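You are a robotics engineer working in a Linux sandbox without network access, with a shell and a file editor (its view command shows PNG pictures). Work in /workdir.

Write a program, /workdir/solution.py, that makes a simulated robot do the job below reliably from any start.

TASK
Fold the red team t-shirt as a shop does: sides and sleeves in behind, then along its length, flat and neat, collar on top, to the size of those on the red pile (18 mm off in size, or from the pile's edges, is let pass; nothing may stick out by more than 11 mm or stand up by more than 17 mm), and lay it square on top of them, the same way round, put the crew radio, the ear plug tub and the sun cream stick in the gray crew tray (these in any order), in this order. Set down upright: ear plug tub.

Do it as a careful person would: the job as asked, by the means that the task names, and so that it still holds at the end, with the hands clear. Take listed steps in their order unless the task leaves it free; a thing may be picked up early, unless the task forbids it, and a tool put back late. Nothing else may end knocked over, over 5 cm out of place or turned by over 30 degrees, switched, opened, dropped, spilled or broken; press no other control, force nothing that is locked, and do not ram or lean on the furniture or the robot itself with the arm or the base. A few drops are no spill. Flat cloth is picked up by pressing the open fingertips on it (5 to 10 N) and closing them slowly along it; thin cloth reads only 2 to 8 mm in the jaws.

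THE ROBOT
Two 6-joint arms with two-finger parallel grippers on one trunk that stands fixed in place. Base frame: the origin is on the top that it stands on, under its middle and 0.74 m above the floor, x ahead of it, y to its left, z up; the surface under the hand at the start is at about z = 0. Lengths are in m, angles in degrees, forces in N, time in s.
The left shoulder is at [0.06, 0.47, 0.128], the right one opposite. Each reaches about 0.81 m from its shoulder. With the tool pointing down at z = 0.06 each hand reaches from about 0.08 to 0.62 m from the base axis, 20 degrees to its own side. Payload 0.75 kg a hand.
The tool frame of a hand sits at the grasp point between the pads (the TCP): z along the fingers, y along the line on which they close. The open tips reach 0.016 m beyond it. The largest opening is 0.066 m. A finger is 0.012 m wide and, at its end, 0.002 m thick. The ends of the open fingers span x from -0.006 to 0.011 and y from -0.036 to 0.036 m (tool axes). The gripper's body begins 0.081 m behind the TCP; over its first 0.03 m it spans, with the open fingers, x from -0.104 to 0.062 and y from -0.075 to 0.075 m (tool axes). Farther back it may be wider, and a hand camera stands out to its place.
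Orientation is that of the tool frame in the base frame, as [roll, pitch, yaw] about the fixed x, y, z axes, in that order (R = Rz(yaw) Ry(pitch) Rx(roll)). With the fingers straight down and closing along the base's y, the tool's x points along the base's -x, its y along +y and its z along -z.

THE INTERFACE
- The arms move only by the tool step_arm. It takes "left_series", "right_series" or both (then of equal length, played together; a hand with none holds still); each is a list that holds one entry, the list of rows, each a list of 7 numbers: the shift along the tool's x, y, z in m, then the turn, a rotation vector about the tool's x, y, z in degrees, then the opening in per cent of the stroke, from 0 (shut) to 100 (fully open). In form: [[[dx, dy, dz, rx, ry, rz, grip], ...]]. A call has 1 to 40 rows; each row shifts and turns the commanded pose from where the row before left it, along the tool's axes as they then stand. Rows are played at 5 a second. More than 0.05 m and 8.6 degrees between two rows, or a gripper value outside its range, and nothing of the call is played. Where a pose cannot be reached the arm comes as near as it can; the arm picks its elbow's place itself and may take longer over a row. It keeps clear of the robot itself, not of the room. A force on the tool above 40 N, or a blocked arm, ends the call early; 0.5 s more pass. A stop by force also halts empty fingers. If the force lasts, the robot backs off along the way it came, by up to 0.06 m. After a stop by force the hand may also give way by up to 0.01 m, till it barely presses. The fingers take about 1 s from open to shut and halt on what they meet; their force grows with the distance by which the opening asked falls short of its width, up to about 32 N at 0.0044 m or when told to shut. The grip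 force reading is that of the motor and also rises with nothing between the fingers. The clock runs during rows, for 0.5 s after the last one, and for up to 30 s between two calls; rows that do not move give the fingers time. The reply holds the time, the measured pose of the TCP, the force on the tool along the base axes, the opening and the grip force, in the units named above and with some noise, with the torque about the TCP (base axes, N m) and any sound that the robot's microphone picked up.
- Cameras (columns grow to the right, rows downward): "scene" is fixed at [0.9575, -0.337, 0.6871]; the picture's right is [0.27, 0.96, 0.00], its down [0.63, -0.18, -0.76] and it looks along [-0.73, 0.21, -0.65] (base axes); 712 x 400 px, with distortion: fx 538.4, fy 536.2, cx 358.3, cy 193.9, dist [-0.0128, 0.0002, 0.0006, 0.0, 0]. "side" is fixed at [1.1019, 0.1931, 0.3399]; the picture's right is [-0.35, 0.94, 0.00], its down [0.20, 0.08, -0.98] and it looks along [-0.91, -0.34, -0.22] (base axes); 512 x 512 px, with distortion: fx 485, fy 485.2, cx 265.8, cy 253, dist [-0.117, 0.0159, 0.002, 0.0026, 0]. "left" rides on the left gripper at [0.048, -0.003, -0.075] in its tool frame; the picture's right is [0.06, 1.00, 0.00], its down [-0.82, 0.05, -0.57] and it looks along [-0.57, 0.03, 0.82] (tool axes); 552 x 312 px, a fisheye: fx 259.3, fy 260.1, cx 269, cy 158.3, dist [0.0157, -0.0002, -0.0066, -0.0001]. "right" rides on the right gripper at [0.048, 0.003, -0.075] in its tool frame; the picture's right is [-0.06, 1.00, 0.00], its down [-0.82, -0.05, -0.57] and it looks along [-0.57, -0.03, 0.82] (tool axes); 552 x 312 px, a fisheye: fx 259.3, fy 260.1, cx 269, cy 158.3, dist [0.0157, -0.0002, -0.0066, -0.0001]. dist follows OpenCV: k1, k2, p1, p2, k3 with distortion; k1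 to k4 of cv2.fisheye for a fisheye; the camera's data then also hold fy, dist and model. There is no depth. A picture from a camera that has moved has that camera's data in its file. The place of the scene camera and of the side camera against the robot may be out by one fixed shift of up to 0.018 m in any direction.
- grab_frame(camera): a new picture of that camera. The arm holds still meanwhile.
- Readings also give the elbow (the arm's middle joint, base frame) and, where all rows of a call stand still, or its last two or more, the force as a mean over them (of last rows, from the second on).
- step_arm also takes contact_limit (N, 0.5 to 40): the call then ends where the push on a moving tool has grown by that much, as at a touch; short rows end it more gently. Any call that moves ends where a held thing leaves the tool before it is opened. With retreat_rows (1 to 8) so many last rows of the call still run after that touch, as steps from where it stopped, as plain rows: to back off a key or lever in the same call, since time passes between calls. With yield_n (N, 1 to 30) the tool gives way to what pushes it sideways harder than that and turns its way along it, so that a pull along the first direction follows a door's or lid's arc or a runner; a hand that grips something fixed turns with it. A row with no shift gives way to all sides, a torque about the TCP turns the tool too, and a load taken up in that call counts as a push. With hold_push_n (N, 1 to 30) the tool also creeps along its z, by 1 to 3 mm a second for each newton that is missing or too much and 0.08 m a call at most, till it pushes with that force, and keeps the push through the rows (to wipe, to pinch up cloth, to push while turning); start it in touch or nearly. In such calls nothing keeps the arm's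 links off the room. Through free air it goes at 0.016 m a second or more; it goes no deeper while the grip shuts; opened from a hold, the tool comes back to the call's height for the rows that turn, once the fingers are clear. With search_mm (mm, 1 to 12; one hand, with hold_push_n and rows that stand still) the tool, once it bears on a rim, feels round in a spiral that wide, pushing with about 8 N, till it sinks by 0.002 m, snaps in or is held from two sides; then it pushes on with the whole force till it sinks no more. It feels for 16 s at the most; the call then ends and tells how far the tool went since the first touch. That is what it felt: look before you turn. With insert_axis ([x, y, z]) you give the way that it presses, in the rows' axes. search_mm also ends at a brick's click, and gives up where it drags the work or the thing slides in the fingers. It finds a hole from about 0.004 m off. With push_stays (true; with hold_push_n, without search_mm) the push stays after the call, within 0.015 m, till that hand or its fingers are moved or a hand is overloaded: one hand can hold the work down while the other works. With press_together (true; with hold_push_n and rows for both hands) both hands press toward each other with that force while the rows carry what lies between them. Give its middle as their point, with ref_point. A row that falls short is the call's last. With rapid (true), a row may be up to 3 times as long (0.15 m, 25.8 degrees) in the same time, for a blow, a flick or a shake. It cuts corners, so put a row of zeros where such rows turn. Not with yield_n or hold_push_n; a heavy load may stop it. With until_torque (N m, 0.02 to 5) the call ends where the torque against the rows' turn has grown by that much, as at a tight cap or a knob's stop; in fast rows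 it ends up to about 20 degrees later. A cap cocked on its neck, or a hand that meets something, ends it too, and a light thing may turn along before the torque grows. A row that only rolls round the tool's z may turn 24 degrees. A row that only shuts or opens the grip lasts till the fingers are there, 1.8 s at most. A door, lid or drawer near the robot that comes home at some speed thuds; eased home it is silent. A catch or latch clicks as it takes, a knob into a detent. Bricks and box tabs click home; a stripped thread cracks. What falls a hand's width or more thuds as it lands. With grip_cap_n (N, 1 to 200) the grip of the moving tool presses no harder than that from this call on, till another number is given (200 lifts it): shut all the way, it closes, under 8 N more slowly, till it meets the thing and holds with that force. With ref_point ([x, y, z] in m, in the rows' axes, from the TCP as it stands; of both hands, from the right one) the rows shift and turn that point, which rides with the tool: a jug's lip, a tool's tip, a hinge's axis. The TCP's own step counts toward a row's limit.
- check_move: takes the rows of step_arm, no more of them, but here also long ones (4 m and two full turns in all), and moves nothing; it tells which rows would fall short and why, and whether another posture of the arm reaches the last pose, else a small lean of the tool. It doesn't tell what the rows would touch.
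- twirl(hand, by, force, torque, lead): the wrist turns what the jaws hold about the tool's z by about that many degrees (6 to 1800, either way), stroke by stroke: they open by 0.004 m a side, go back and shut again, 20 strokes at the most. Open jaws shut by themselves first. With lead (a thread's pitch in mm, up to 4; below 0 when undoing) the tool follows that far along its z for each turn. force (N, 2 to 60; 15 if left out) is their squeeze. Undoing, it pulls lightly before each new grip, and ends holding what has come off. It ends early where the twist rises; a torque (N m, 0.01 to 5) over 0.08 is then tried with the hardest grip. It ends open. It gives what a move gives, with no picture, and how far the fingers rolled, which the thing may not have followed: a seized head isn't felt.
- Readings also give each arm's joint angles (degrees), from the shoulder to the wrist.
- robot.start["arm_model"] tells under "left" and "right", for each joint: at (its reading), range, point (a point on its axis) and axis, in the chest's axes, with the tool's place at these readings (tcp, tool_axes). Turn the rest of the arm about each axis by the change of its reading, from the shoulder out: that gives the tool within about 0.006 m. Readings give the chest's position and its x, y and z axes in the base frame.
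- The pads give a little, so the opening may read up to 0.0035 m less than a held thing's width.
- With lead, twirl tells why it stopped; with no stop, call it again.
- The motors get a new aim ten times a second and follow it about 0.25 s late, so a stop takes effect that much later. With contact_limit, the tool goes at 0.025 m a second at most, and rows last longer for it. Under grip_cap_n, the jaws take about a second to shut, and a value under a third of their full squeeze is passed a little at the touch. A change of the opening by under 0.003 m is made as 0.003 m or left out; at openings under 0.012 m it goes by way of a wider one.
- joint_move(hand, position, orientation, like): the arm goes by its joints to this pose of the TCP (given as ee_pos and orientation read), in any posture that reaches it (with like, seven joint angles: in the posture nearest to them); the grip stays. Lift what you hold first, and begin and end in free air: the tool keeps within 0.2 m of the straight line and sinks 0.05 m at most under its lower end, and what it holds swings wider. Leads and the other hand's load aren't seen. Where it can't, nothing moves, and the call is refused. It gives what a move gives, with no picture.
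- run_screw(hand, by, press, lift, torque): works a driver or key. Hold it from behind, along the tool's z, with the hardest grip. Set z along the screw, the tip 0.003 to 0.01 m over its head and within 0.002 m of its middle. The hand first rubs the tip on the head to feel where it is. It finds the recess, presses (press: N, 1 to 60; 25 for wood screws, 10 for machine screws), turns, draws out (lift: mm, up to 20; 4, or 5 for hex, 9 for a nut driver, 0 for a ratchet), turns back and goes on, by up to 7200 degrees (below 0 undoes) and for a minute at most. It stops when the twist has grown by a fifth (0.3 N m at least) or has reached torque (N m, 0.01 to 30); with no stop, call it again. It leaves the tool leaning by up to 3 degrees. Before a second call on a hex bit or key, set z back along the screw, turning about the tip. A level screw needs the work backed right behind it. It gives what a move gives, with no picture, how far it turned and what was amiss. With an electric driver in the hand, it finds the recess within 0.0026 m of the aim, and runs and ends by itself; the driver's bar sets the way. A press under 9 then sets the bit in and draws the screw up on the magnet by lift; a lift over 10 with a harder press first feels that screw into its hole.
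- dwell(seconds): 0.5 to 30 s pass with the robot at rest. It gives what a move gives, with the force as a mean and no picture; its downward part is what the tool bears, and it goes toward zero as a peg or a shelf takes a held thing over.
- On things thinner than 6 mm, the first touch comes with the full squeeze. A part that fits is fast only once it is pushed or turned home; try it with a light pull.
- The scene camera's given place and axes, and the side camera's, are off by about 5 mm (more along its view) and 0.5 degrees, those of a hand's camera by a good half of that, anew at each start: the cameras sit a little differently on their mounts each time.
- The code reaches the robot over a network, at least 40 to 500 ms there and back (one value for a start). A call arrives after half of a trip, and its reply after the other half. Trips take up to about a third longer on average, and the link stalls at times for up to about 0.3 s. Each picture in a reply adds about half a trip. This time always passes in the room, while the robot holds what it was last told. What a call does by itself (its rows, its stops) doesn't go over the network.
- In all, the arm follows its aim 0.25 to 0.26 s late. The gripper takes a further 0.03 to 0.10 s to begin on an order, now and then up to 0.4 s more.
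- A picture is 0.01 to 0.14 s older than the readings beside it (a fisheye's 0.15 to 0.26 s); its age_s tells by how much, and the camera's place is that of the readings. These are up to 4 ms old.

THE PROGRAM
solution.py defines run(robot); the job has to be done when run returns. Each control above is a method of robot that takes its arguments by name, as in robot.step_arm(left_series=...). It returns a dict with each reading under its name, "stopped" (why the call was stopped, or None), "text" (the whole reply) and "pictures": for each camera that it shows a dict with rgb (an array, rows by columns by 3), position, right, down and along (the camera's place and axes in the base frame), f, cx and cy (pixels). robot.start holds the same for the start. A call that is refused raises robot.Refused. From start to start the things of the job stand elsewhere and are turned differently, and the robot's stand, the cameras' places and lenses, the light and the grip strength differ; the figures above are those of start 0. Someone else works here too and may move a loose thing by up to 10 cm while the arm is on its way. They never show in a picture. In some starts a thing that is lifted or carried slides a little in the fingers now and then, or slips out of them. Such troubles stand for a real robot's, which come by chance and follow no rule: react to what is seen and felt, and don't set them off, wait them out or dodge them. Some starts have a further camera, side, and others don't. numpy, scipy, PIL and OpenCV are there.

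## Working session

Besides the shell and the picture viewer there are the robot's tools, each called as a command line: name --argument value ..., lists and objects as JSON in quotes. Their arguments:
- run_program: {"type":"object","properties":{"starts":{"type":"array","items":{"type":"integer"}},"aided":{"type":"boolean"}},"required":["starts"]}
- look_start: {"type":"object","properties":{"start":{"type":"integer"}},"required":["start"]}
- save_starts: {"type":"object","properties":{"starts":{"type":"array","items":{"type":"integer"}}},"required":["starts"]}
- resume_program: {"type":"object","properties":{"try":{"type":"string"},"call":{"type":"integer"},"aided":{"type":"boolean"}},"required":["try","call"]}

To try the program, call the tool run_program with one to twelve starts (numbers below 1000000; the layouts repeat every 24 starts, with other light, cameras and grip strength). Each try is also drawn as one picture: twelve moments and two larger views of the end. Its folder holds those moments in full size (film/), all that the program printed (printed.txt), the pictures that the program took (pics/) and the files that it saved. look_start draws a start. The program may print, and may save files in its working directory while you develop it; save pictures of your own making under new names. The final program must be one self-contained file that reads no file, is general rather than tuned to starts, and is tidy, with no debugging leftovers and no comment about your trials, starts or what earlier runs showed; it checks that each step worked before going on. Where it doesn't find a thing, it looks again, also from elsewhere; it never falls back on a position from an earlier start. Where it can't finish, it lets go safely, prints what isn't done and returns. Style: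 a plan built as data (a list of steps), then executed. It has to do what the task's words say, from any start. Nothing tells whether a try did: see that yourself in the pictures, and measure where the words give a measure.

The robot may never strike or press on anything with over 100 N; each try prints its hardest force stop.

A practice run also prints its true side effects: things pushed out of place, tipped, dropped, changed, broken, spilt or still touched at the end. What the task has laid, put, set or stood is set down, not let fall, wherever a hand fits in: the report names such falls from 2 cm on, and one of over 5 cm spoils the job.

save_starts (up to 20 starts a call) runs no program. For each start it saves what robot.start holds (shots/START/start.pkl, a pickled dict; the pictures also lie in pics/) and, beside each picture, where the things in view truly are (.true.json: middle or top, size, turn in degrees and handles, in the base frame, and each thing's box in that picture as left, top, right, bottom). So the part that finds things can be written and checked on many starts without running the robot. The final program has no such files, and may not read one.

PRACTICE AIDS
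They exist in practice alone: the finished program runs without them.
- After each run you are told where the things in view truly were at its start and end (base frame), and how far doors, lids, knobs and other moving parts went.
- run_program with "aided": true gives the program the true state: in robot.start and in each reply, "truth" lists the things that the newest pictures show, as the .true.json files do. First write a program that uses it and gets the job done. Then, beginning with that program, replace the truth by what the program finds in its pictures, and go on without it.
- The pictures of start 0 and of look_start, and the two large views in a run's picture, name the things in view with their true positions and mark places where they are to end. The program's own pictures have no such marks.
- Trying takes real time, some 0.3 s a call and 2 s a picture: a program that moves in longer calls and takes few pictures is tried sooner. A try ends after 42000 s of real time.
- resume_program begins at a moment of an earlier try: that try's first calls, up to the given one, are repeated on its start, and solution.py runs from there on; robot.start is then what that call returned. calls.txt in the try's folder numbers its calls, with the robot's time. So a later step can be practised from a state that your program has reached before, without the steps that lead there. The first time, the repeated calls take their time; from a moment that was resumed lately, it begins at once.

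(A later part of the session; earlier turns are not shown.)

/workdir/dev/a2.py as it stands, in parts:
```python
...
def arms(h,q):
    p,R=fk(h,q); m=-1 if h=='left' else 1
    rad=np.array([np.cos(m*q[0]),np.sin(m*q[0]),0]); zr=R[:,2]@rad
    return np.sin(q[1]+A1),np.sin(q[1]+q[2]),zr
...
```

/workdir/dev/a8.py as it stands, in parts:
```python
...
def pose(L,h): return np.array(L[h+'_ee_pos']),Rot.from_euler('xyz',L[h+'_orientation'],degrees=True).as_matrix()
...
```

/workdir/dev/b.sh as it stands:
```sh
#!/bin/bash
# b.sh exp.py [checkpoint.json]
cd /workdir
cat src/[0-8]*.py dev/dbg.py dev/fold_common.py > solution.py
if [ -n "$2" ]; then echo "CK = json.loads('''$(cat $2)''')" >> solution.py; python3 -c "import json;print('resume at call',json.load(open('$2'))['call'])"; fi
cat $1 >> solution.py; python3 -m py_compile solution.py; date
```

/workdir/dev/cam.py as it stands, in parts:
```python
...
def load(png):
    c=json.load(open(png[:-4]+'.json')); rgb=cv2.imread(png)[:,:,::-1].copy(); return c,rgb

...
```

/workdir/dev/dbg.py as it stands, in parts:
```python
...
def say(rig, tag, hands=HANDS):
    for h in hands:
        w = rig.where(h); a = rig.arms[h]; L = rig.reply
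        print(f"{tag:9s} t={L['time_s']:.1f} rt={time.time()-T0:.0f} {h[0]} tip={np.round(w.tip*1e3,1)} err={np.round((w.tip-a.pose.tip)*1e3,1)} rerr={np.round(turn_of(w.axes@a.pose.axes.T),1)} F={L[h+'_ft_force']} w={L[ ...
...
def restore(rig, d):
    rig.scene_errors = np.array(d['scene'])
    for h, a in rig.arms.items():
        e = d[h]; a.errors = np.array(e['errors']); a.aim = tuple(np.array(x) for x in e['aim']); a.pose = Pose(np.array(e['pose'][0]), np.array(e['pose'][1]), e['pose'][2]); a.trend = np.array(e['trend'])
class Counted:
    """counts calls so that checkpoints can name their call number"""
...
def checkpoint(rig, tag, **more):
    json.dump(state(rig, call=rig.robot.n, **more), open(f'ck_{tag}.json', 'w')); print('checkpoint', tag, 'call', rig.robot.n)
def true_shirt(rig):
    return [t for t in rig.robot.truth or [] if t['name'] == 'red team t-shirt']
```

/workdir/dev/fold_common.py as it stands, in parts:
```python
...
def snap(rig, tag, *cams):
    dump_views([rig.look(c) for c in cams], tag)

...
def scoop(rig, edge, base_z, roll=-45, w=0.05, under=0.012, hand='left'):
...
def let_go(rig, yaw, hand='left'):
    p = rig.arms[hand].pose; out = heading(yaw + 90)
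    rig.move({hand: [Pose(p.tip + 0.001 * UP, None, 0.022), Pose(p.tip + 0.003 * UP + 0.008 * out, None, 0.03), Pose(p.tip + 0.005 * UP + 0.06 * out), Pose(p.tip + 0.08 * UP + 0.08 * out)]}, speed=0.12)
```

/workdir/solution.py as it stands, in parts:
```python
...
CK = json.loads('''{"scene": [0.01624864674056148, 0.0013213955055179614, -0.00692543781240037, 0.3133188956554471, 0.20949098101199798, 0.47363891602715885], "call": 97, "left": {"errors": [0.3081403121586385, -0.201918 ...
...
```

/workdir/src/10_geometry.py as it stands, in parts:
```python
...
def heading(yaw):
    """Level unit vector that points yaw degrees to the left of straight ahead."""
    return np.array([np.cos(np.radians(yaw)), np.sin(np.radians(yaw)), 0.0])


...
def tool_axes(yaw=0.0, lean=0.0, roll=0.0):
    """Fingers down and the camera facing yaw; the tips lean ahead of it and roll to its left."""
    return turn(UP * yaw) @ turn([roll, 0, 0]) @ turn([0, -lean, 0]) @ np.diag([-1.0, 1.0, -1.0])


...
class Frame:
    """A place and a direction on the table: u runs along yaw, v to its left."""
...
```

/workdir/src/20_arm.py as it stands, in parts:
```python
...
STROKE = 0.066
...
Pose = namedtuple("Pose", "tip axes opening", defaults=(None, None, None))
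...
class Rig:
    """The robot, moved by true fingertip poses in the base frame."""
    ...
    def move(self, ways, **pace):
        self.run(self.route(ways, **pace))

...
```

resume_program --try "015_start15" --call 97 --aided true

```text
start 15: the program ran to its end; ended at 181 s after 13 calls; force stops 0; side effects: none; picture: runs/020_start15/film.png
truly, at the start (base frame, m): red team t-shirt middle [0.371, 0.05, 0.002], its own corners (two of the hem, then the upper outer ends) [[0.631, -0.132, 0.002], [0.631, 0.232, 0.003], [0.244, 0.324, 0.003], [0.244, -0.224, 0.003]], the middle of its top edge [0.147, 0.05, 0.002], 100% lying open; crew radio middle [0.566, -0.198, 0.015], turned 71.0 degrees; gray crew tray top [0.385, -0.35, 0.004], turned 90.0 degrees; ear plug tub middle [0.586, -0.372, 0.023], turned 115.0 degrees; sun cream stick middle [0.516, -0.395, 0.035], turned 90.0 degrees; folded team t-shirt middle [0.414, 0.472, 0.031], turned 95.0 degrees; folded team t-shirt middle [0.414, 0.466, 0.01], turned 92.0 degrees; gray crew tray middle [0.385, -0.35, 0.015], turned 90.0 degrees
truly, at the end (base frame, m): red team t-shirt middle [0.369, 0.299, 0.024], its own corners (two of the hem, then the upper outer ends) [[0.34, 0.161, 0.001], [0.298, 0.272, 0.002], [0.297, 0.346, 0.02], [0.326, 0.257, 0.013]], the middle of its top edge [0.263, 0.395, 0.002], 33% lying open; crew radio middle [0.566, -0.198, 0.015], turned 71.0 degrees; gray crew tray top [0.385, -0.35, 0.004], turned 90.0 degrees; ear plug tub middle [0.586, -0.372, 0.023], turned 115.0 degrees; sun cream stick middle [0.516, -0.395, 0.035], turned 90.0 degrees; gray crew tray middle [0.385, -0.35, 0.015], turned 90.0 degrees; folded team t-shirt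 middle [0.414, 0.472, 0.031], turned 95.0 degrees; folded team t-shirt middle [0.414, 0.466, 0.01], turned 92.0 degrees
closed    t=167.9 rt=34 l tip=[408.7  99.3  17.8] err=[-0.3 -2.   3.3] rerr=[-0.1 -0.   0.1] F=[-3.6, 2.9, 2.4] w=0.0034 g=22.0
depth 0.03171116660362339
down      t=173.6 rt=87 l tip=[319.5 465.1  63.9] err=[-0.4 -3.7  1.9] rerr=[0.2 0.3 0.4] F=[-4.3, -3.0, -0.4] w=0.0034 g=21.6
[{'name': 'red team t-shirt', 'centre': [0.369, 0.299, 0.024], 'corners': [[0.295, 0.501, 0.047], [0.259, 0.454, 0.008], [0.353, 0.107, 0.004], [0.463, 0.206, 0.008]], 'top_z': 0.068, 'own_corners': [[0.34, 0.161, 0.001], [0.298, 0.272, 0.002], [0.297, 0.346, 0.02], [0.326, 0.257, 0.013]], 'lies_open': 0.33, 'neck': [0.263, 0.395, 0.002]}]
checkpoint t call 110
```

```bash
cd /workdir && B=0.17,0.58,0.1,0.6 CR=0.1 python3 dev/sv.py 020 a 4 300 t1:0 t1:1 t2:0 t2:1 t3:0 t3:1 t3:2
```

```text
(no output)
```

View /workdir/view/a.png

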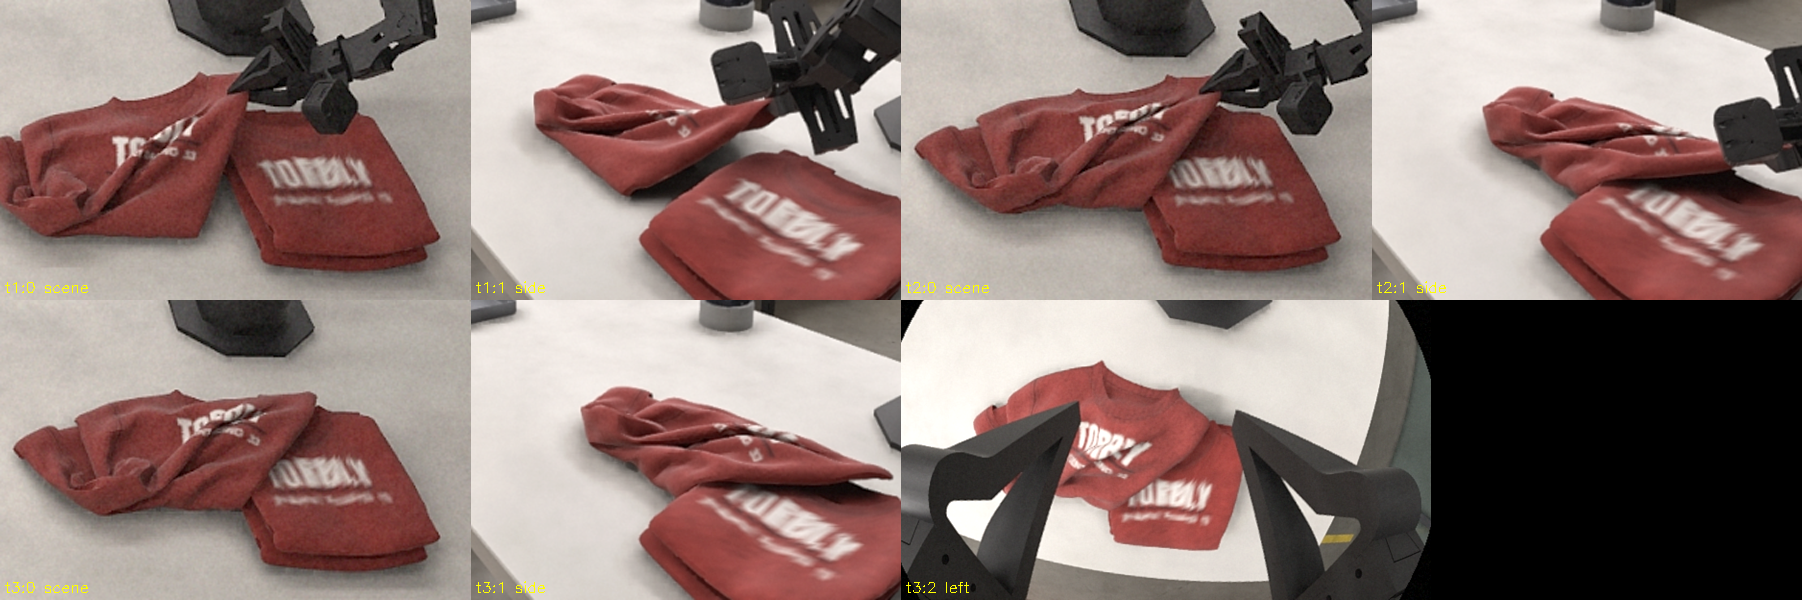

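```bash
cd /workdir
cat > dev/e18.py <<'EOF'
def run(robot):
    rig = Rig(Counted(robot, CK['call'])); restore(rig, CK)
    edge = Frame(0.565, 0.117, -2.0)
    pile = Frame(0.414, 0.472, 5.0)
    depth = scoop(rig, edge, 0.0, under=0.018); print('depth', depth)
    a, b = rig.arms['left'].pose.tip, pile.at(0.10, 0.0)
    def at(f, z):
        p = a + f * (b - a); p[2] = z
        return Pose(p, tool_axes(-2 + 45 * (1 - np.exp(-2.1 * f)), 0, -45), 0)
    rig.move({'left': [at(0.1, 0.03), at(0.35, 0.04)]}, speed=0.15)
    snap(rig, 't0', 'scene', 'side')
    rig.move({'left': [at(0.6, 0.075), at(0.72, 0.075)]}, speed=0.15)
    snap(rig, 't1', 'scene', 'side')
    rig.move({'left': [at(0.85, 0.07), at(1, 0.062)]}, speed=0.15)
    say(rig, 'down', ['left']); snap(rig, 't2', 'scene', 'side')
    let_go(rig, 38)
    rig.move({'left': [Pose(np.array([0.32, 0.42, 0.26]), tool_axes(5, -15), STROKE)]}, rest=2)
    snap(rig, 't3', 'scene', 'side', 'left'); print(true_shirt(rig))
    checkpoint(rig, 't')
EOF
dev/b.sh dev/e18.py runs/015_start15/ck_f.json
```

```text
resume at call 97
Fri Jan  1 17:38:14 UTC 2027
```

resume_program --try "015_start15" --call 97 --aided true

```text
start 15: the program ran to its end; ended at 184 s after 16 calls; force stops 0; side effects: none; picture: runs/021_start15/film.png
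truly, at the start (base frame, m): red team t-shirt middle [0.371, 0.05, 0.002], its own corners (two of the hem, then the upper outer ends) [[0.631, -0.132, 0.002], [0.631, 0.232, 0.003], [0.244, 0.324, 0.003], [0.244, -0.224, 0.003]], the middle of its top edge [0.147, 0.05, 0.002], 100% lying open; crew radio middle [0.566, -0.198, 0.015], turned 71.0 degrees; gray crew tray top [0.385, -0.35, 0.004], turned 90.0 degrees; ear plug tub middle [0.586, -0.372, 0.023], turned 115.0 degrees; sun cream stick middle [0.516, -0.395, 0.035], turned 90.0 degrees; folded team t-shirt middle [0.414, 0.472, 0.031], turned 95.0 degrees; folded team t-shirt middle [0.414, 0.466, 0.01], turned 92.0 degrees; gray crew tray middle [0.385, -0.35, 0.015], turned 90.0 degrees
truly, at the end (base frame, m): red team t-shirt middle [0.514, 0.373, 0.031], its own corners (two of the hem, then the upper outer ends) [[0.519, 0.287, 0.001], [0.434, 0.337, 0.019], [0.486, 0.33, 0.014], [0.468, 0.352, 0.028]], the middle of its top edge [0.42, 0.301, 0.004], 28% lying open; crew radio middle [0.566, -0.198, 0.015], turned 71.0 degrees; gray crew tray top [0.385, -0.35, 0.004], turned 90.0 degrees; ear plug tub middle [0.586, -0.372, 0.023], turned 115.0 degrees; sun cream stick middle [0.516, -0.395, 0.035], turned 90.0 degrees; folded team t-shirt middle [0.413, 0.477, 0.031], turned 97.0 degrees; folded team t-shirt middle [0.414, 0.466, 0.01], turned 92.0 degrees; gray crew tray middle [0.385, -0.35, 0.015], turned 90.0 degrees
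closed    t=168.5 rt=28 l tip=[563.3  78.1  17.9] err=[-0.5 -3.2  3.4] rerr=[-0.2 -0.2  0.1] F=[-9.9, 5.0, 1.8] w=0.0068 g=16.2
depth 0.03890566742269484
down      t=176.1 rt=113 l tip=[512.9 477.7  63.4] err=[-0.7 -3.   1.4] rerr=[ 0.1 -0.1 -0.3] F=[-5.2, -2.6, -0.5] w=0.0068 g=15.3
[{'name': 'red team t-shirt', 'centre': [0.514, 0.373, 0.031], 'corners': [[0.502, 0.526, 0.053], [0.374, 0.349, 0.032], [0.508, 0.219, 0.012], [0.655, 0.388, 0.014]], 'top_z': 0.076, 'own_corners': [[0.519, 0.287, 0.001], [0.434, 0.337, 0.019], [0.486, 0.33, 0.014], [0.468, 0.352, 0.028]], 'lies_open': 0.28, 'neck': [0.42, 0.301, 0.004]}]
checkpoint t call 113
```

```bash
cd /workdir && B=0.25,0.66,0.02,0.56 CR=0.1 python3 dev/sv.py 021 a 4 280 t0:0 t0:1 t1:0 t1:1 t2:0 t3:0 t3:1 t3:2
```

```text
(no output)
```

View /workdir/view/a.png

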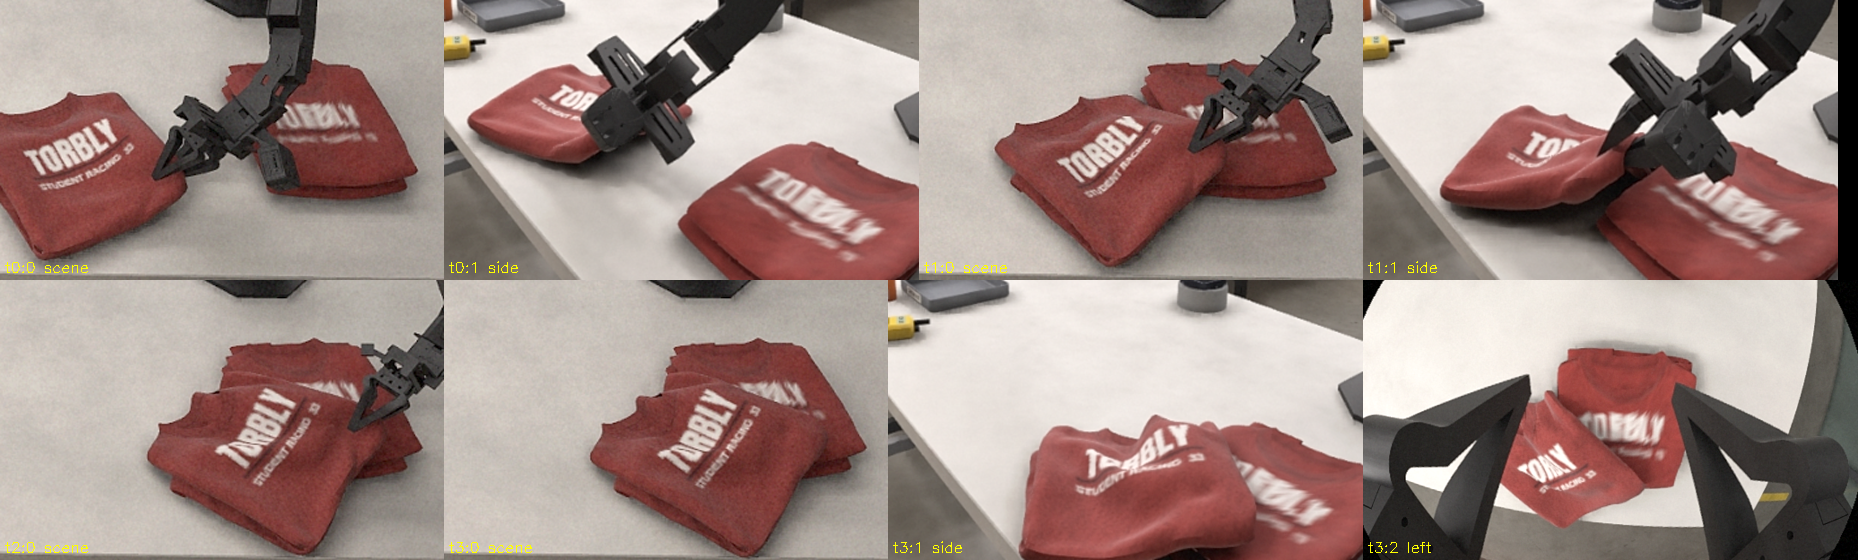

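```bash
cd /workdir && B=0.3,0.68,0.18,0.56 CR=0.08 python3 dev/sv.py 021 a 2 480 t3:0 t3:1 t3:0:o:0.03 t3:2:o:0.04; python3 - <<'EOF'
import json,glob,numpy as np
for s in range(24):
    T={}
    for f in glob.glob(f'shots/{s}/pics/*.true.json'):
        for t in json.load(open(f)):
            if t['name']=='folded team t-shirt' and t['centre'][2]>0.02: T['p']=t
            if t['name']=='red team t-shirt': T['s']=t
    p=T.get('p'); sh=T['s']
    if p:
        c=np.array(p['centre'][:2]); a=np.radians(p['yaw']-90); u=np.array([np.cos(a),np.sin(a)]); v=np.array([-u[1],u[0]])
        nr=c-.122*u-.1075*v; fr=c+.122*u-.1075*v
        print(s,'hem',sh['own_corners'][0][0],'yc',sh['centre'][1],'pile',c,p['yaw']-90,'NR',nr.round(3),'reach',round(np.linalg.norm(nr-[.06,-.47]),3),'FR',fr.round(3))
    else: print(s,'no pile')
EOF
```

```text
Traceback (most recent call last):
  File "<stdin>", line 6, in <module>
TypeError: string indices must be integers, not 'str'
```

View /workdir/view/a.png

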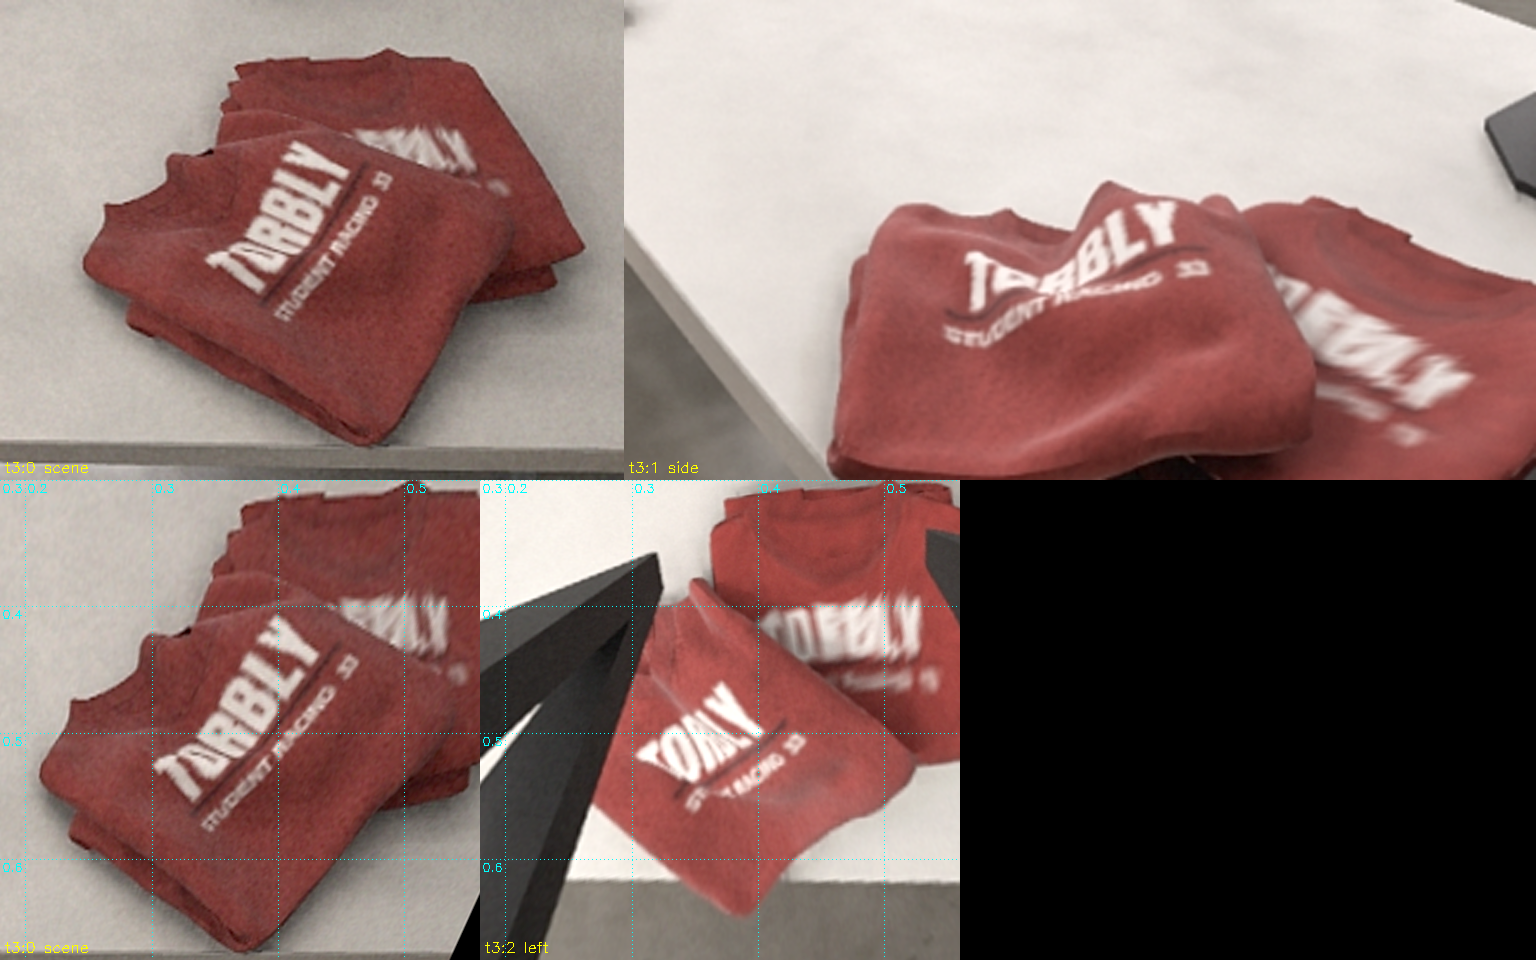

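```bash
cd /workdir && cat > dev/truth.py <<'EOF'
import json,glob,numpy as np
def things(s):
    T={}
    for f in glob.glob(f'shots/{s}/pics/*.true.json'):
        d=json.load(open(f))
        for t in (d if isinstance(d,list) else d.get('things',d)):
            n=t['name']
            if n=='folded team t-shirt': n='upper' if t['centre'][2]>0.02 else 'lower'
            if 'centre' in t: T[n]=t
    return T
if __name__=='__main__':
  for s in range(24):
    T=things(s); p=T.get('upper'); sh=T['red team t-shirt']
    if p:
        c=np.array(p['centre'][:2]); a=np.radians(p['yaw']-90); u=np.array([np.cos(a),np.sin(a)]); v=np.array([-u[1],u[0]])
        nr=c-.122*u-.1075*v; fr=c+.122*u-.1075*v
        print(s,'hem',sh['own_corners'][0][0],'yc',sh['centre'][1],'pile',c,p['yaw']-90,'NR',nr.round(3),'reach',round(np.linalg.norm(nr-[.06,-.47]),3),'FR',fr.round(3))
    else: print(s,'no pile')
EOF
python3 dev/truth.py
cat > dev/e19.py <<'EOF'
def run(robot):
    rig = Rig(Counted(robot, CK['call'])); restore(rig, CK)
    edge = Frame(0.418, 0.408, 48.0)
    pile = Frame(0.413, 0.477, 7.0)
    depth = scoop(rig, edge, 0.044, roll=-55, under=0.025); print('depth', depth)
    snap(rig, 't0', 'scene', 'side')
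    a, b = rig.arms['left'].pose.tip, pile.at(-0.05, 0.1075 - depth)
    def at(f, z):
        p = a + f * (b - a) + heading(215) * 0.06 * f * (1 - f); p[2] = z
        return Pose(p, tool_axes(48 - 41 * f, 0, -55), 0)
    rig.move({'left': [at(0.15, 0.07), at(0.35, 0.075), at(0.5, 0.075)]}, speed=0.12)
    snap(rig, 't1', 'scene', 'side')
    rig.move({'left': [at(0.75, 0.07), at(1, 0.06)]}, speed=0.12)
    say(rig, 'down', ['left']); snap(rig, 't2', 'scene', 'side')
    let_go(rig, 7)
    rig.move({'left': [Pose(np.array([0.32, 0.47, 0.26]), tool_axes(5, -15), STROKE)]}, rest=2)
    snap(rig, 't3', 'scene', 'side', 'left'); print(true_shirt(rig))
    checkpoint(rig, 't')
EOF
dev/b.sh dev/e19.py runs/021_start15/ck_t.json
```

```text
0 no pile
1 hem 0.581 yc 0.05 pile [0.359 0.49 ] 1.0 NR [0.239 0.38 ] reach 0.869 FR [0.483 0.385]
2 hem 0.581 yc 0.0 pile [0.406 0.4  ] -1.0 NR [0.282 0.295] reach 0.796 FR [0.526 0.29 ]
3 no pile
4 hem 0.581 yc 0.05 pile [0.397 0.485] -12.0 NR [0.255 0.405] reach 0.897 FR [0.494 0.354]
5 hem 0.581 yc 0.05 pile [0.386 0.475] 4.0 NR [0.272 0.359] reach 0.856 FR [0.515 0.376]
6 hem 0.581 yc 0.05 pile [0.322 0.493] 27.0 NR [0.262 0.342] reach 0.837 FR [0.48  0.453]
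7 no pile
8 hem 0.581 yc 0.05 pile [0.359 0.476] -20.0 NR [0.208 0.417] reach 0.899 FR [0.437 0.333]
9 no pile
10 hem 0.581 yc 0.05 pile [0.397 0.475] 18.0 NR [0.314 0.335] reach 0.844 FR [0.546 0.41 ]
11 no pile
12 hem 0.581 yc 0.05 pile [0.402 0.454] -2.0 NR [0.276 0.351] reach 0.849 FR [0.52  0.342]
13 hem 0.631 yc 0.05 pile [0.477 0.426] -3.0 NR [0.35  0.325] reach 0.846 FR [0.593 0.312]
14 no pile
15 hem 0.631 yc 0.05 pile [0.414 0.472] 5.0 NR [0.302 0.354] reach 0.859 FR [0.545 0.376]
16 hem 0.581 yc 0.05 pile [0.38  0.485] -17.0 NR [0.232 0.418] reach 0.904 FR [0.465 0.347]
17 hem 0.581 yc 0.05 pile [0.35  0.502] 19.0 NR [0.27  0.361] reach 0.857 FR [0.5  0.44]
18 hem 0.581 yc 0.0 pile [0.405 0.422] -13.0 NR [0.262 0.345] reach 0.839 FR [0.5  0.29]
19 hem 0.631 yc 0.05 pile [0.381 0.474] 7.0 NR [0.273 0.352] reach 0.85 FR [0.515 0.382]
20 hem 0.581 yc 0.1 pile [0.329 0.533] 24.0 NR [0.261 0.385] reach 0.879 FR [0.484 0.484]
21 no pile
22 hem 0.631 yc 0.05 pile [0.382 0.471] 13.0 NR [0.287 0.339] reach 0.84 FR [0.525 0.394]
23 hem 0.631 yc 0.1 pile [0.429 0.519] 15.0 NR [0.339 0.384] reach 0.898 FR [0.575 0.447]
resume at call 113
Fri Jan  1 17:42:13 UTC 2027
```

resume_program --try "021_start15" --call 113 --aided true

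```text
start 15: the program ran to its end; ended at 206 s after 15 calls; force stops 0; side effects: none; picture: runs/022_start15/film.png
truly, at the start (base frame, m): red team t-shirt middle [0.371, 0.05, 0.002], its own corners (two of the hem, then the upper outer ends) [[0.631, -0.132, 0.002], [0.631, 0.232, 0.003], [0.244, 0.324, 0.003], [0.244, -0.224, 0.003]], the middle of its top edge [0.147, 0.05, 0.002], 100% lying open; crew radio middle [0.566, -0.198, 0.015], turned 71.0 degrees; gray crew tray top [0.385, -0.35, 0.004], turned 90.0 degrees; ear plug tub middle [0.586, -0.372, 0.023], turned 115.0 degrees; sun cream stick middle [0.516, -0.395, 0.035], turned 90.0 degrees; folded team t-shirt middle [0.414, 0.472, 0.031], turned 95.0 degrees; folded team t-shirt middle [0.414, 0.466, 0.01], turned 92.0 degrees; gray crew tray middle [0.385, -0.35, 0.015], turned 90.0 degrees
truly, at the end (base frame, m): red team t-shirt middle [0.456, 0.42, 0.043], its own corners (two of the hem, then the upper outer ends) [[0.523, 0.29, 0.001], [0.422, 0.355, 0.007], [0.357, 0.439, 0.043], [0.476, 0.352, 0.03]], the middle of its top edge [0.299, 0.432, 0.042], 36% lying open; crew radio middle [0.566, -0.198, 0.015], turned 71.0 degrees; gray crew tray top [0.385, -0.35, 0.004], turned 90.0 degrees; ear plug tub middle [0.586, -0.372, 0.023], turned 115.0 degrees; sun cream stick middle [0.516, -0.395, 0.035], turned 90.0 degrees; folded team t-shirt middle [0.417, 0.471, 0.031], turned 99.0 degrees; folded team t-shirt middle [0.417, 0.459, 0.01], turned 94.0 degrees; gray crew tray middle [0.385, -0.35, 0.015], turned 90.0 degrees
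closed    t=192.2 rt=180 l tip=[447.7 380.5  62.7] err=[ 0.5 -1.2  1.5] rerr=[ 0.1 -0.1  0.2] F=[-3.0, -0.3, 1.9] w=0.0068 g=2.4
depth 0.040482988537242866
down      t=197.8 rt=250 l tip=[354.8 535.4  61.5] err=[-0.4 -2.   1.5] rerr=[-0.3  0.3  0.4] F=[-3.6, -4.4, 1.1] w=0.0044 g=21.8
[{'name': 'red team t-shirt', 'centre': [0.456, 0.42, 0.043], 'corners': [[0.278, 0.54, 0.037], [0.307, 0.373, 0.046], [0.565, 0.254, 0.005], [0.59, 0.374, 0.046]], 'top_z': 0.087, 'own_corners': [[0.523, 0.29, 0.001], [0.422, 0.355, 0.007], [0.357, 0.439, 0.043], [0.476, 0.352, 0.03]], 'lies_open': 0.36, 'neck': [0.299, 0.432, 0.042]}]
checkpoint t call 128
```

```bash
cd /workdir && B=0.26,0.66,0.22,0.62 CR=0.08 python3 dev/sv.py 022 a 4 330 t0:0 t0:1 t1:0 t2:0 t3:0 t3:1 t3:2
```

```text
(no output)
```

View /workdir/view/a.png

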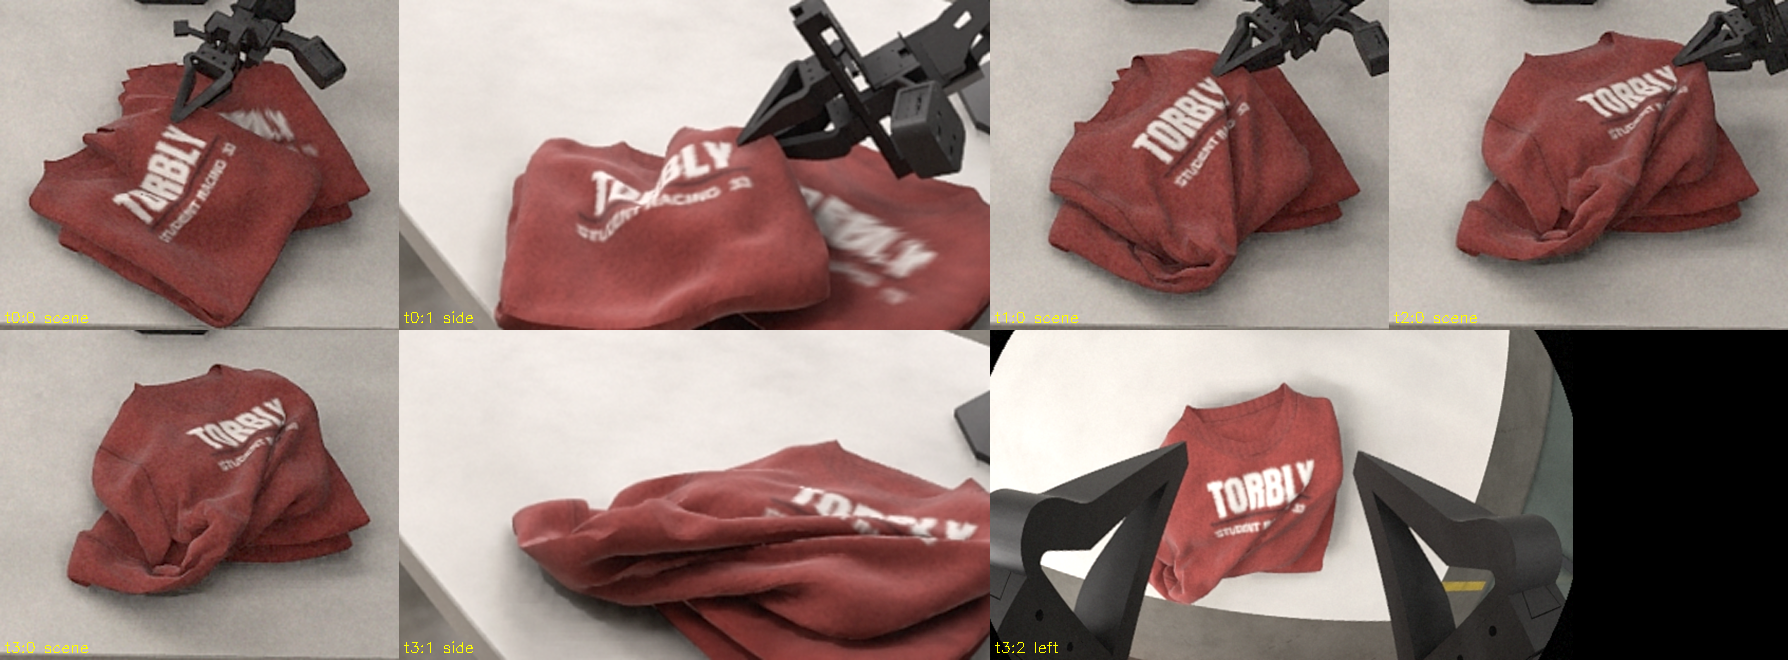

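```bash
cd /workdir
cat > dev/e20.py <<'EOF'
def run(robot):
    rig = Rig(Counted(robot, CK['call'])); restore(rig, CK)
    edge = Frame(0.432, 0.128, -2.0)
    pile = Frame(0.414, 0.472, 5.0)
    depth = scoop(rig, edge, 0.0, under=0.026); print('depth', depth)
    a, b = rig.arms['left'].pose.tip, pile.at(-0.075, -0.005)
    def at(f, z):
        p = a + f * (b - a); p[2] = z
        return Pose(p, tool_axes(-2 - 25 * (1 - np.exp(-2.1 * f)), 0, -45), 0)
    rig.move({'left': [at(0.1, 0.025), at(0.35, 0.035)]}, speed=0.15)
    snap(rig, 't0', 'scene')
    rig.move({'left': [at(0.55, 0.085), at(0.70, 0.085)]}, speed=0.15)
    snap(rig, 't1', 'scene', 'side')
    rig.move({'left': [at(0.85, 0.075), at(1, 0.062)]}, speed=0.15)
    say(rig, 'down', ['left']); snap(rig, 't2', 'scene', 'side')
    let_go(rig, -24)
    rig.move({'left': [Pose(np.array([0.26, 0.42, 0.26]), tool_axes(5, -15), STROKE)]}, rest=2)
    snap(rig, 't3', 'scene', 'side', 'left'); print(true_shirt(rig))
    checkpoint(rig, 't')
EOF
dev/b.sh dev/e20.py runs/015_start15/ck_f.json
```

```text
resume at call 97
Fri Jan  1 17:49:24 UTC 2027
```

resume_program --try "015_start15" --call 97 --aided true

```text
start 15: the program ran to its end; ended at 184 s after 15 calls; force stops 0; side effects: none; picture: runs/023_start15/film.png
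truly, at the start (base frame, m): red team t-shirt middle [0.371, 0.05, 0.002], its own corners (two of the hem, then the upper outer ends) [[0.631, -0.132, 0.002], [0.631, 0.232, 0.003], [0.244, 0.324, 0.003], [0.244, -0.224, 0.003]], the middle of its top edge [0.147, 0.05, 0.002], 100% lying open; crew radio middle [0.566, -0.198, 0.015], turned 71.0 degrees; gray crew tray top [0.385, -0.35, 0.004], turned 90.0 degrees; ear plug tub middle [0.586, -0.372, 0.023], turned 115.0 degrees; sun cream stick middle [0.516, -0.395, 0.035], turned 90.0 degrees; folded team t-shirt middle [0.414, 0.472, 0.031], turned 95.0 degrees; folded team t-shirt middle [0.414, 0.466, 0.01], turned 92.0 degrees; gray crew tray middle [0.385, -0.35, 0.015], turned 90.0 degrees
truly, at the end (base frame, m): red team t-shirt middle [0.349, 0.367, 0.039], its own corners (two of the hem, then the upper outer ends) [[0.276, 0.339, 0.002], [0.33, 0.446, 0.043], [0.29, 0.381, 0.044], [0.321, 0.404, 0.056]], the middle of its top edge [0.263, 0.432, 0.002], 26% lying open; crew radio middle [0.566, -0.198, 0.015], turned 71.0 degrees; gray crew tray top [0.385, -0.35, 0.004], turned 90.0 degrees; ear plug tub middle [0.586, -0.372, 0.023], turned 115.0 degrees; sun cream stick middle [0.516, -0.395, 0.035], turned 90.0 degrees; gray crew tray middle [0.385, -0.35, 0.015], turned 90.0 degrees; folded team t-shirt middle [0.414, 0.472, 0.031], turned 95.0 degrees; folded team t-shirt middle [0.414, 0.466, 0.01], turned 92.0 degrees
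closed    t=169.0 rt=65 l tip=[431.1  83.   18.6] err=[ 0.6 -1.4  4.1] rerr=[-0.1 -0.4  0.1] F=[-3.6, 3.0, 2.7] w=0.0067 g=16.6
depth 0.04502969983452857
down      t=175.9 rt=188 l tip=[339.9 457.1  61.9] err=[ 0.2 -3.3 -0.1] rerr=[0.1 0.2 0.4] F=[-4.4, -2.6, -0.4] w=0.0065 g=15.6
[{'name': 'red team t-shirt', 'centre': [0.349, 0.367, 0.039], 'corners': [[0.313, 0.527, 0.047], [0.205, 0.323, 0.008], [0.413, 0.244, 0.016], [0.472, 0.379, 0.04]], 'top_z': 0.082, 'own_corners': [[0.276, 0.339, 0.002], [0.33, 0.446, 0.043], [0.29, 0.381, 0.044], [0.321, 0.404, 0.056]], 'lies_open': 0.26, 'neck': [0.263, 0.432, 0.002]}]
checkpoint t call 112
```

```bash
cd /workdir && B=0.2,0.6,0.08,0.58 CR=0.1 python3 dev/sv.py 023 a 4 280 t0:0 t1:0 t1:1 t2:0 t3:0 t3:1 t3:2
```

```text
(no output)
```

View /workdir/view/a.png

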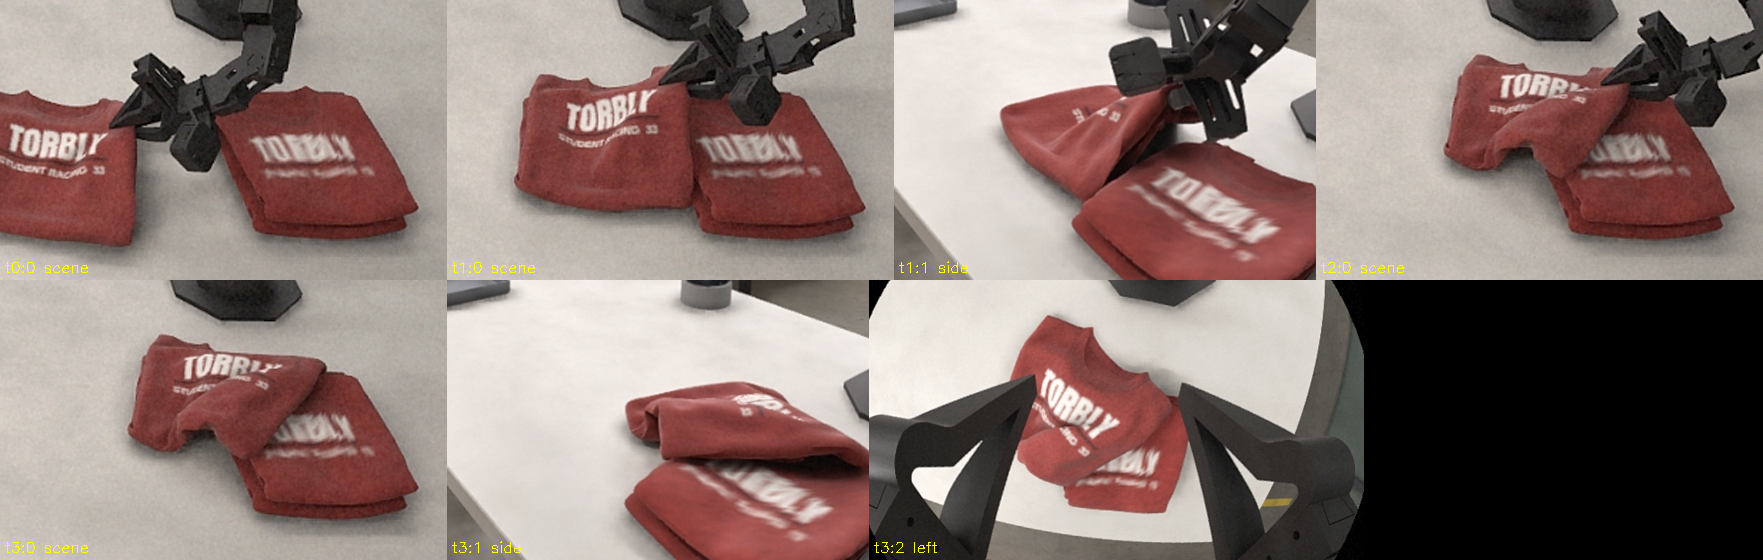

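```bash
cd /workdir && cat > dev/e21.py <<'EOF'
def run(robot):
    rig = Rig(Counted(robot, CK['call'])); restore(rig, CK)
    edge = Frame(0.449, 0.410, -43.0)
    pile = Frame(0.414, 0.472, 5.0)
    depth = scoop(rig, edge, 0.044, roll=-50, under=0.02); print('depth', depth)
    snap(rig, 't0', 'scene')
    a, b = rig.arms['left'].pose.tip, pile.at(0.122 - 0.038, 0.1075 - depth + 0.004)
    def at(f, z):
        p = a + f * (b - a) + heading(-20) * 0.07 * f * (1 - f); p[2] = z
        return Pose(p, tool_axes(-43 + 48 * f, 0, -50), 0)
    rig.move({'left': [at(0.15, 0.066), at(0.35, 0.066), at(0.5, 0.066)]}, speed=0.12)
    snap(rig, 't1', 'scene', 'side')
    rig.move({'left': [at(0.75, 0.064), at(1, 0.058)]}, speed=0.12)
    say(rig, 'down', ['left']); snap(rig, 't2', 'scene')
    let_go(rig, 5)
    rig.move({'left': [Pose(np.array([0.32, 0.47, 0.26]), tool_axes(5, -15), STROKE)]}, rest=2)
    snap(rig, 't3', 'scene', 'side', 'left'); print(true_shirt(rig))
    checkpoint(rig, 't')
EOF
dev/b.sh dev/e21.py runs/023_start15/ck_t.json
```

```text
resume at call 112
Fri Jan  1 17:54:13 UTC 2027
```

resume_program --try "023_start15" --call 112 --aided true

```text
start 15: the program ran to its end; ended at 208 s after 13 calls; force stops 0; side effects: none; picture: runs/024_start15/film.png
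truly, at the start (base frame, m): red team t-shirt middle [0.371, 0.05, 0.002], its own corners (two of the hem, then the upper outer ends) [[0.631, -0.132, 0.002], [0.631, 0.232, 0.003], [0.244, 0.324, 0.003], [0.244, -0.224, 0.003]], the middle of its top edge [0.147, 0.05, 0.002], 100% lying open; crew radio middle [0.566, -0.198, 0.015], turned 71.0 degrees; gray crew tray top [0.385, -0.35, 0.004], turned 90.0 degrees; ear plug tub middle [0.586, -0.372, 0.023], turned 115.0 degrees; sun cream stick middle [0.516, -0.395, 0.035], turned 90.0 degrees; folded team t-shirt middle [0.414, 0.472, 0.031], turned 95.0 degrees; folded team t-shirt middle [0.414, 0.466, 0.01], turned 92.0 degrees; gray crew tray middle [0.385, -0.35, 0.015], turned 90.0 degrees
truly, at the end (base frame, m): red team t-shirt middle [0.437, 0.457, 0.05], its own corners (two of the hem, then the upper outer ends) [[0.347, 0.352, 0.033], [0.369, 0.495, 0.043], [0.383, 0.442, 0.056], [0.389, 0.458, 0.053]], the middle of its top edge [0.313, 0.451, 0.043], 31% lying open; crew radio middle [0.566, -0.198, 0.015], turned 71.0 degrees; gray crew tray top [0.385, -0.35, 0.004], turned 90.0 degrees; ear plug tub middle [0.586, -0.372, 0.023], turned 115.0 degrees; sun cream stick middle [0.516, -0.395, 0.035], turned 90.0 degrees; folded team t-shirt middle [0.422, 0.488, 0.031], turned 103.0 degrees; folded team t-shirt middle [0.413, 0.465, 0.01], turned 92.0 degrees; gray crew tray middle [0.385, -0.35, 0.015], turned 90.0 degrees
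closed    t=195.8 rt=363 l tip=[423.1 382.7  62.9] err=[-1.3 -1.   3. ] rerr=[ 0.1 -0.3  0.3] F=[1.1, 0.7, -0.4] w=0.008 g=4.1
depth 0.03767570818761721
down      t=200.7 rt=449 l tip=[489.6 552.3  59.7] err=[-1.6 -0.6  1.7] rerr=[-0.2  0.1 -0.2] F=[8.3, 4.3, -2.5] w=0.0078 g=3.7
[{'name': 'red team t-shirt', 'centre': [0.437, 0.457, 0.05], 'corners': [[0.52, 0.574, 0.049], [0.311, 0.568, 0.042], [0.348, 0.328, 0.045], [0.557, 0.379, 0.044]], 'top_z': 0.082, 'own_corners': [[0.347, 0.352, 0.033], [0.369, 0.495, 0.043], [0.383, 0.442, 0.056], [0.389, 0.458, 0.053]], 'lies_open': 0.31, 'neck': [0.313, 0.451, 0.043]}]
checkpoint t call 125
```

```bash
cd /workdir && B=0.2,0.58,0.22,0.62 CR=0.08 python3 dev/sv.py 024 a 4 330 t0:0 t1:0 t1:1 t2:0 t3:0 t3:1 t3:2
```

```text
(no output)
```

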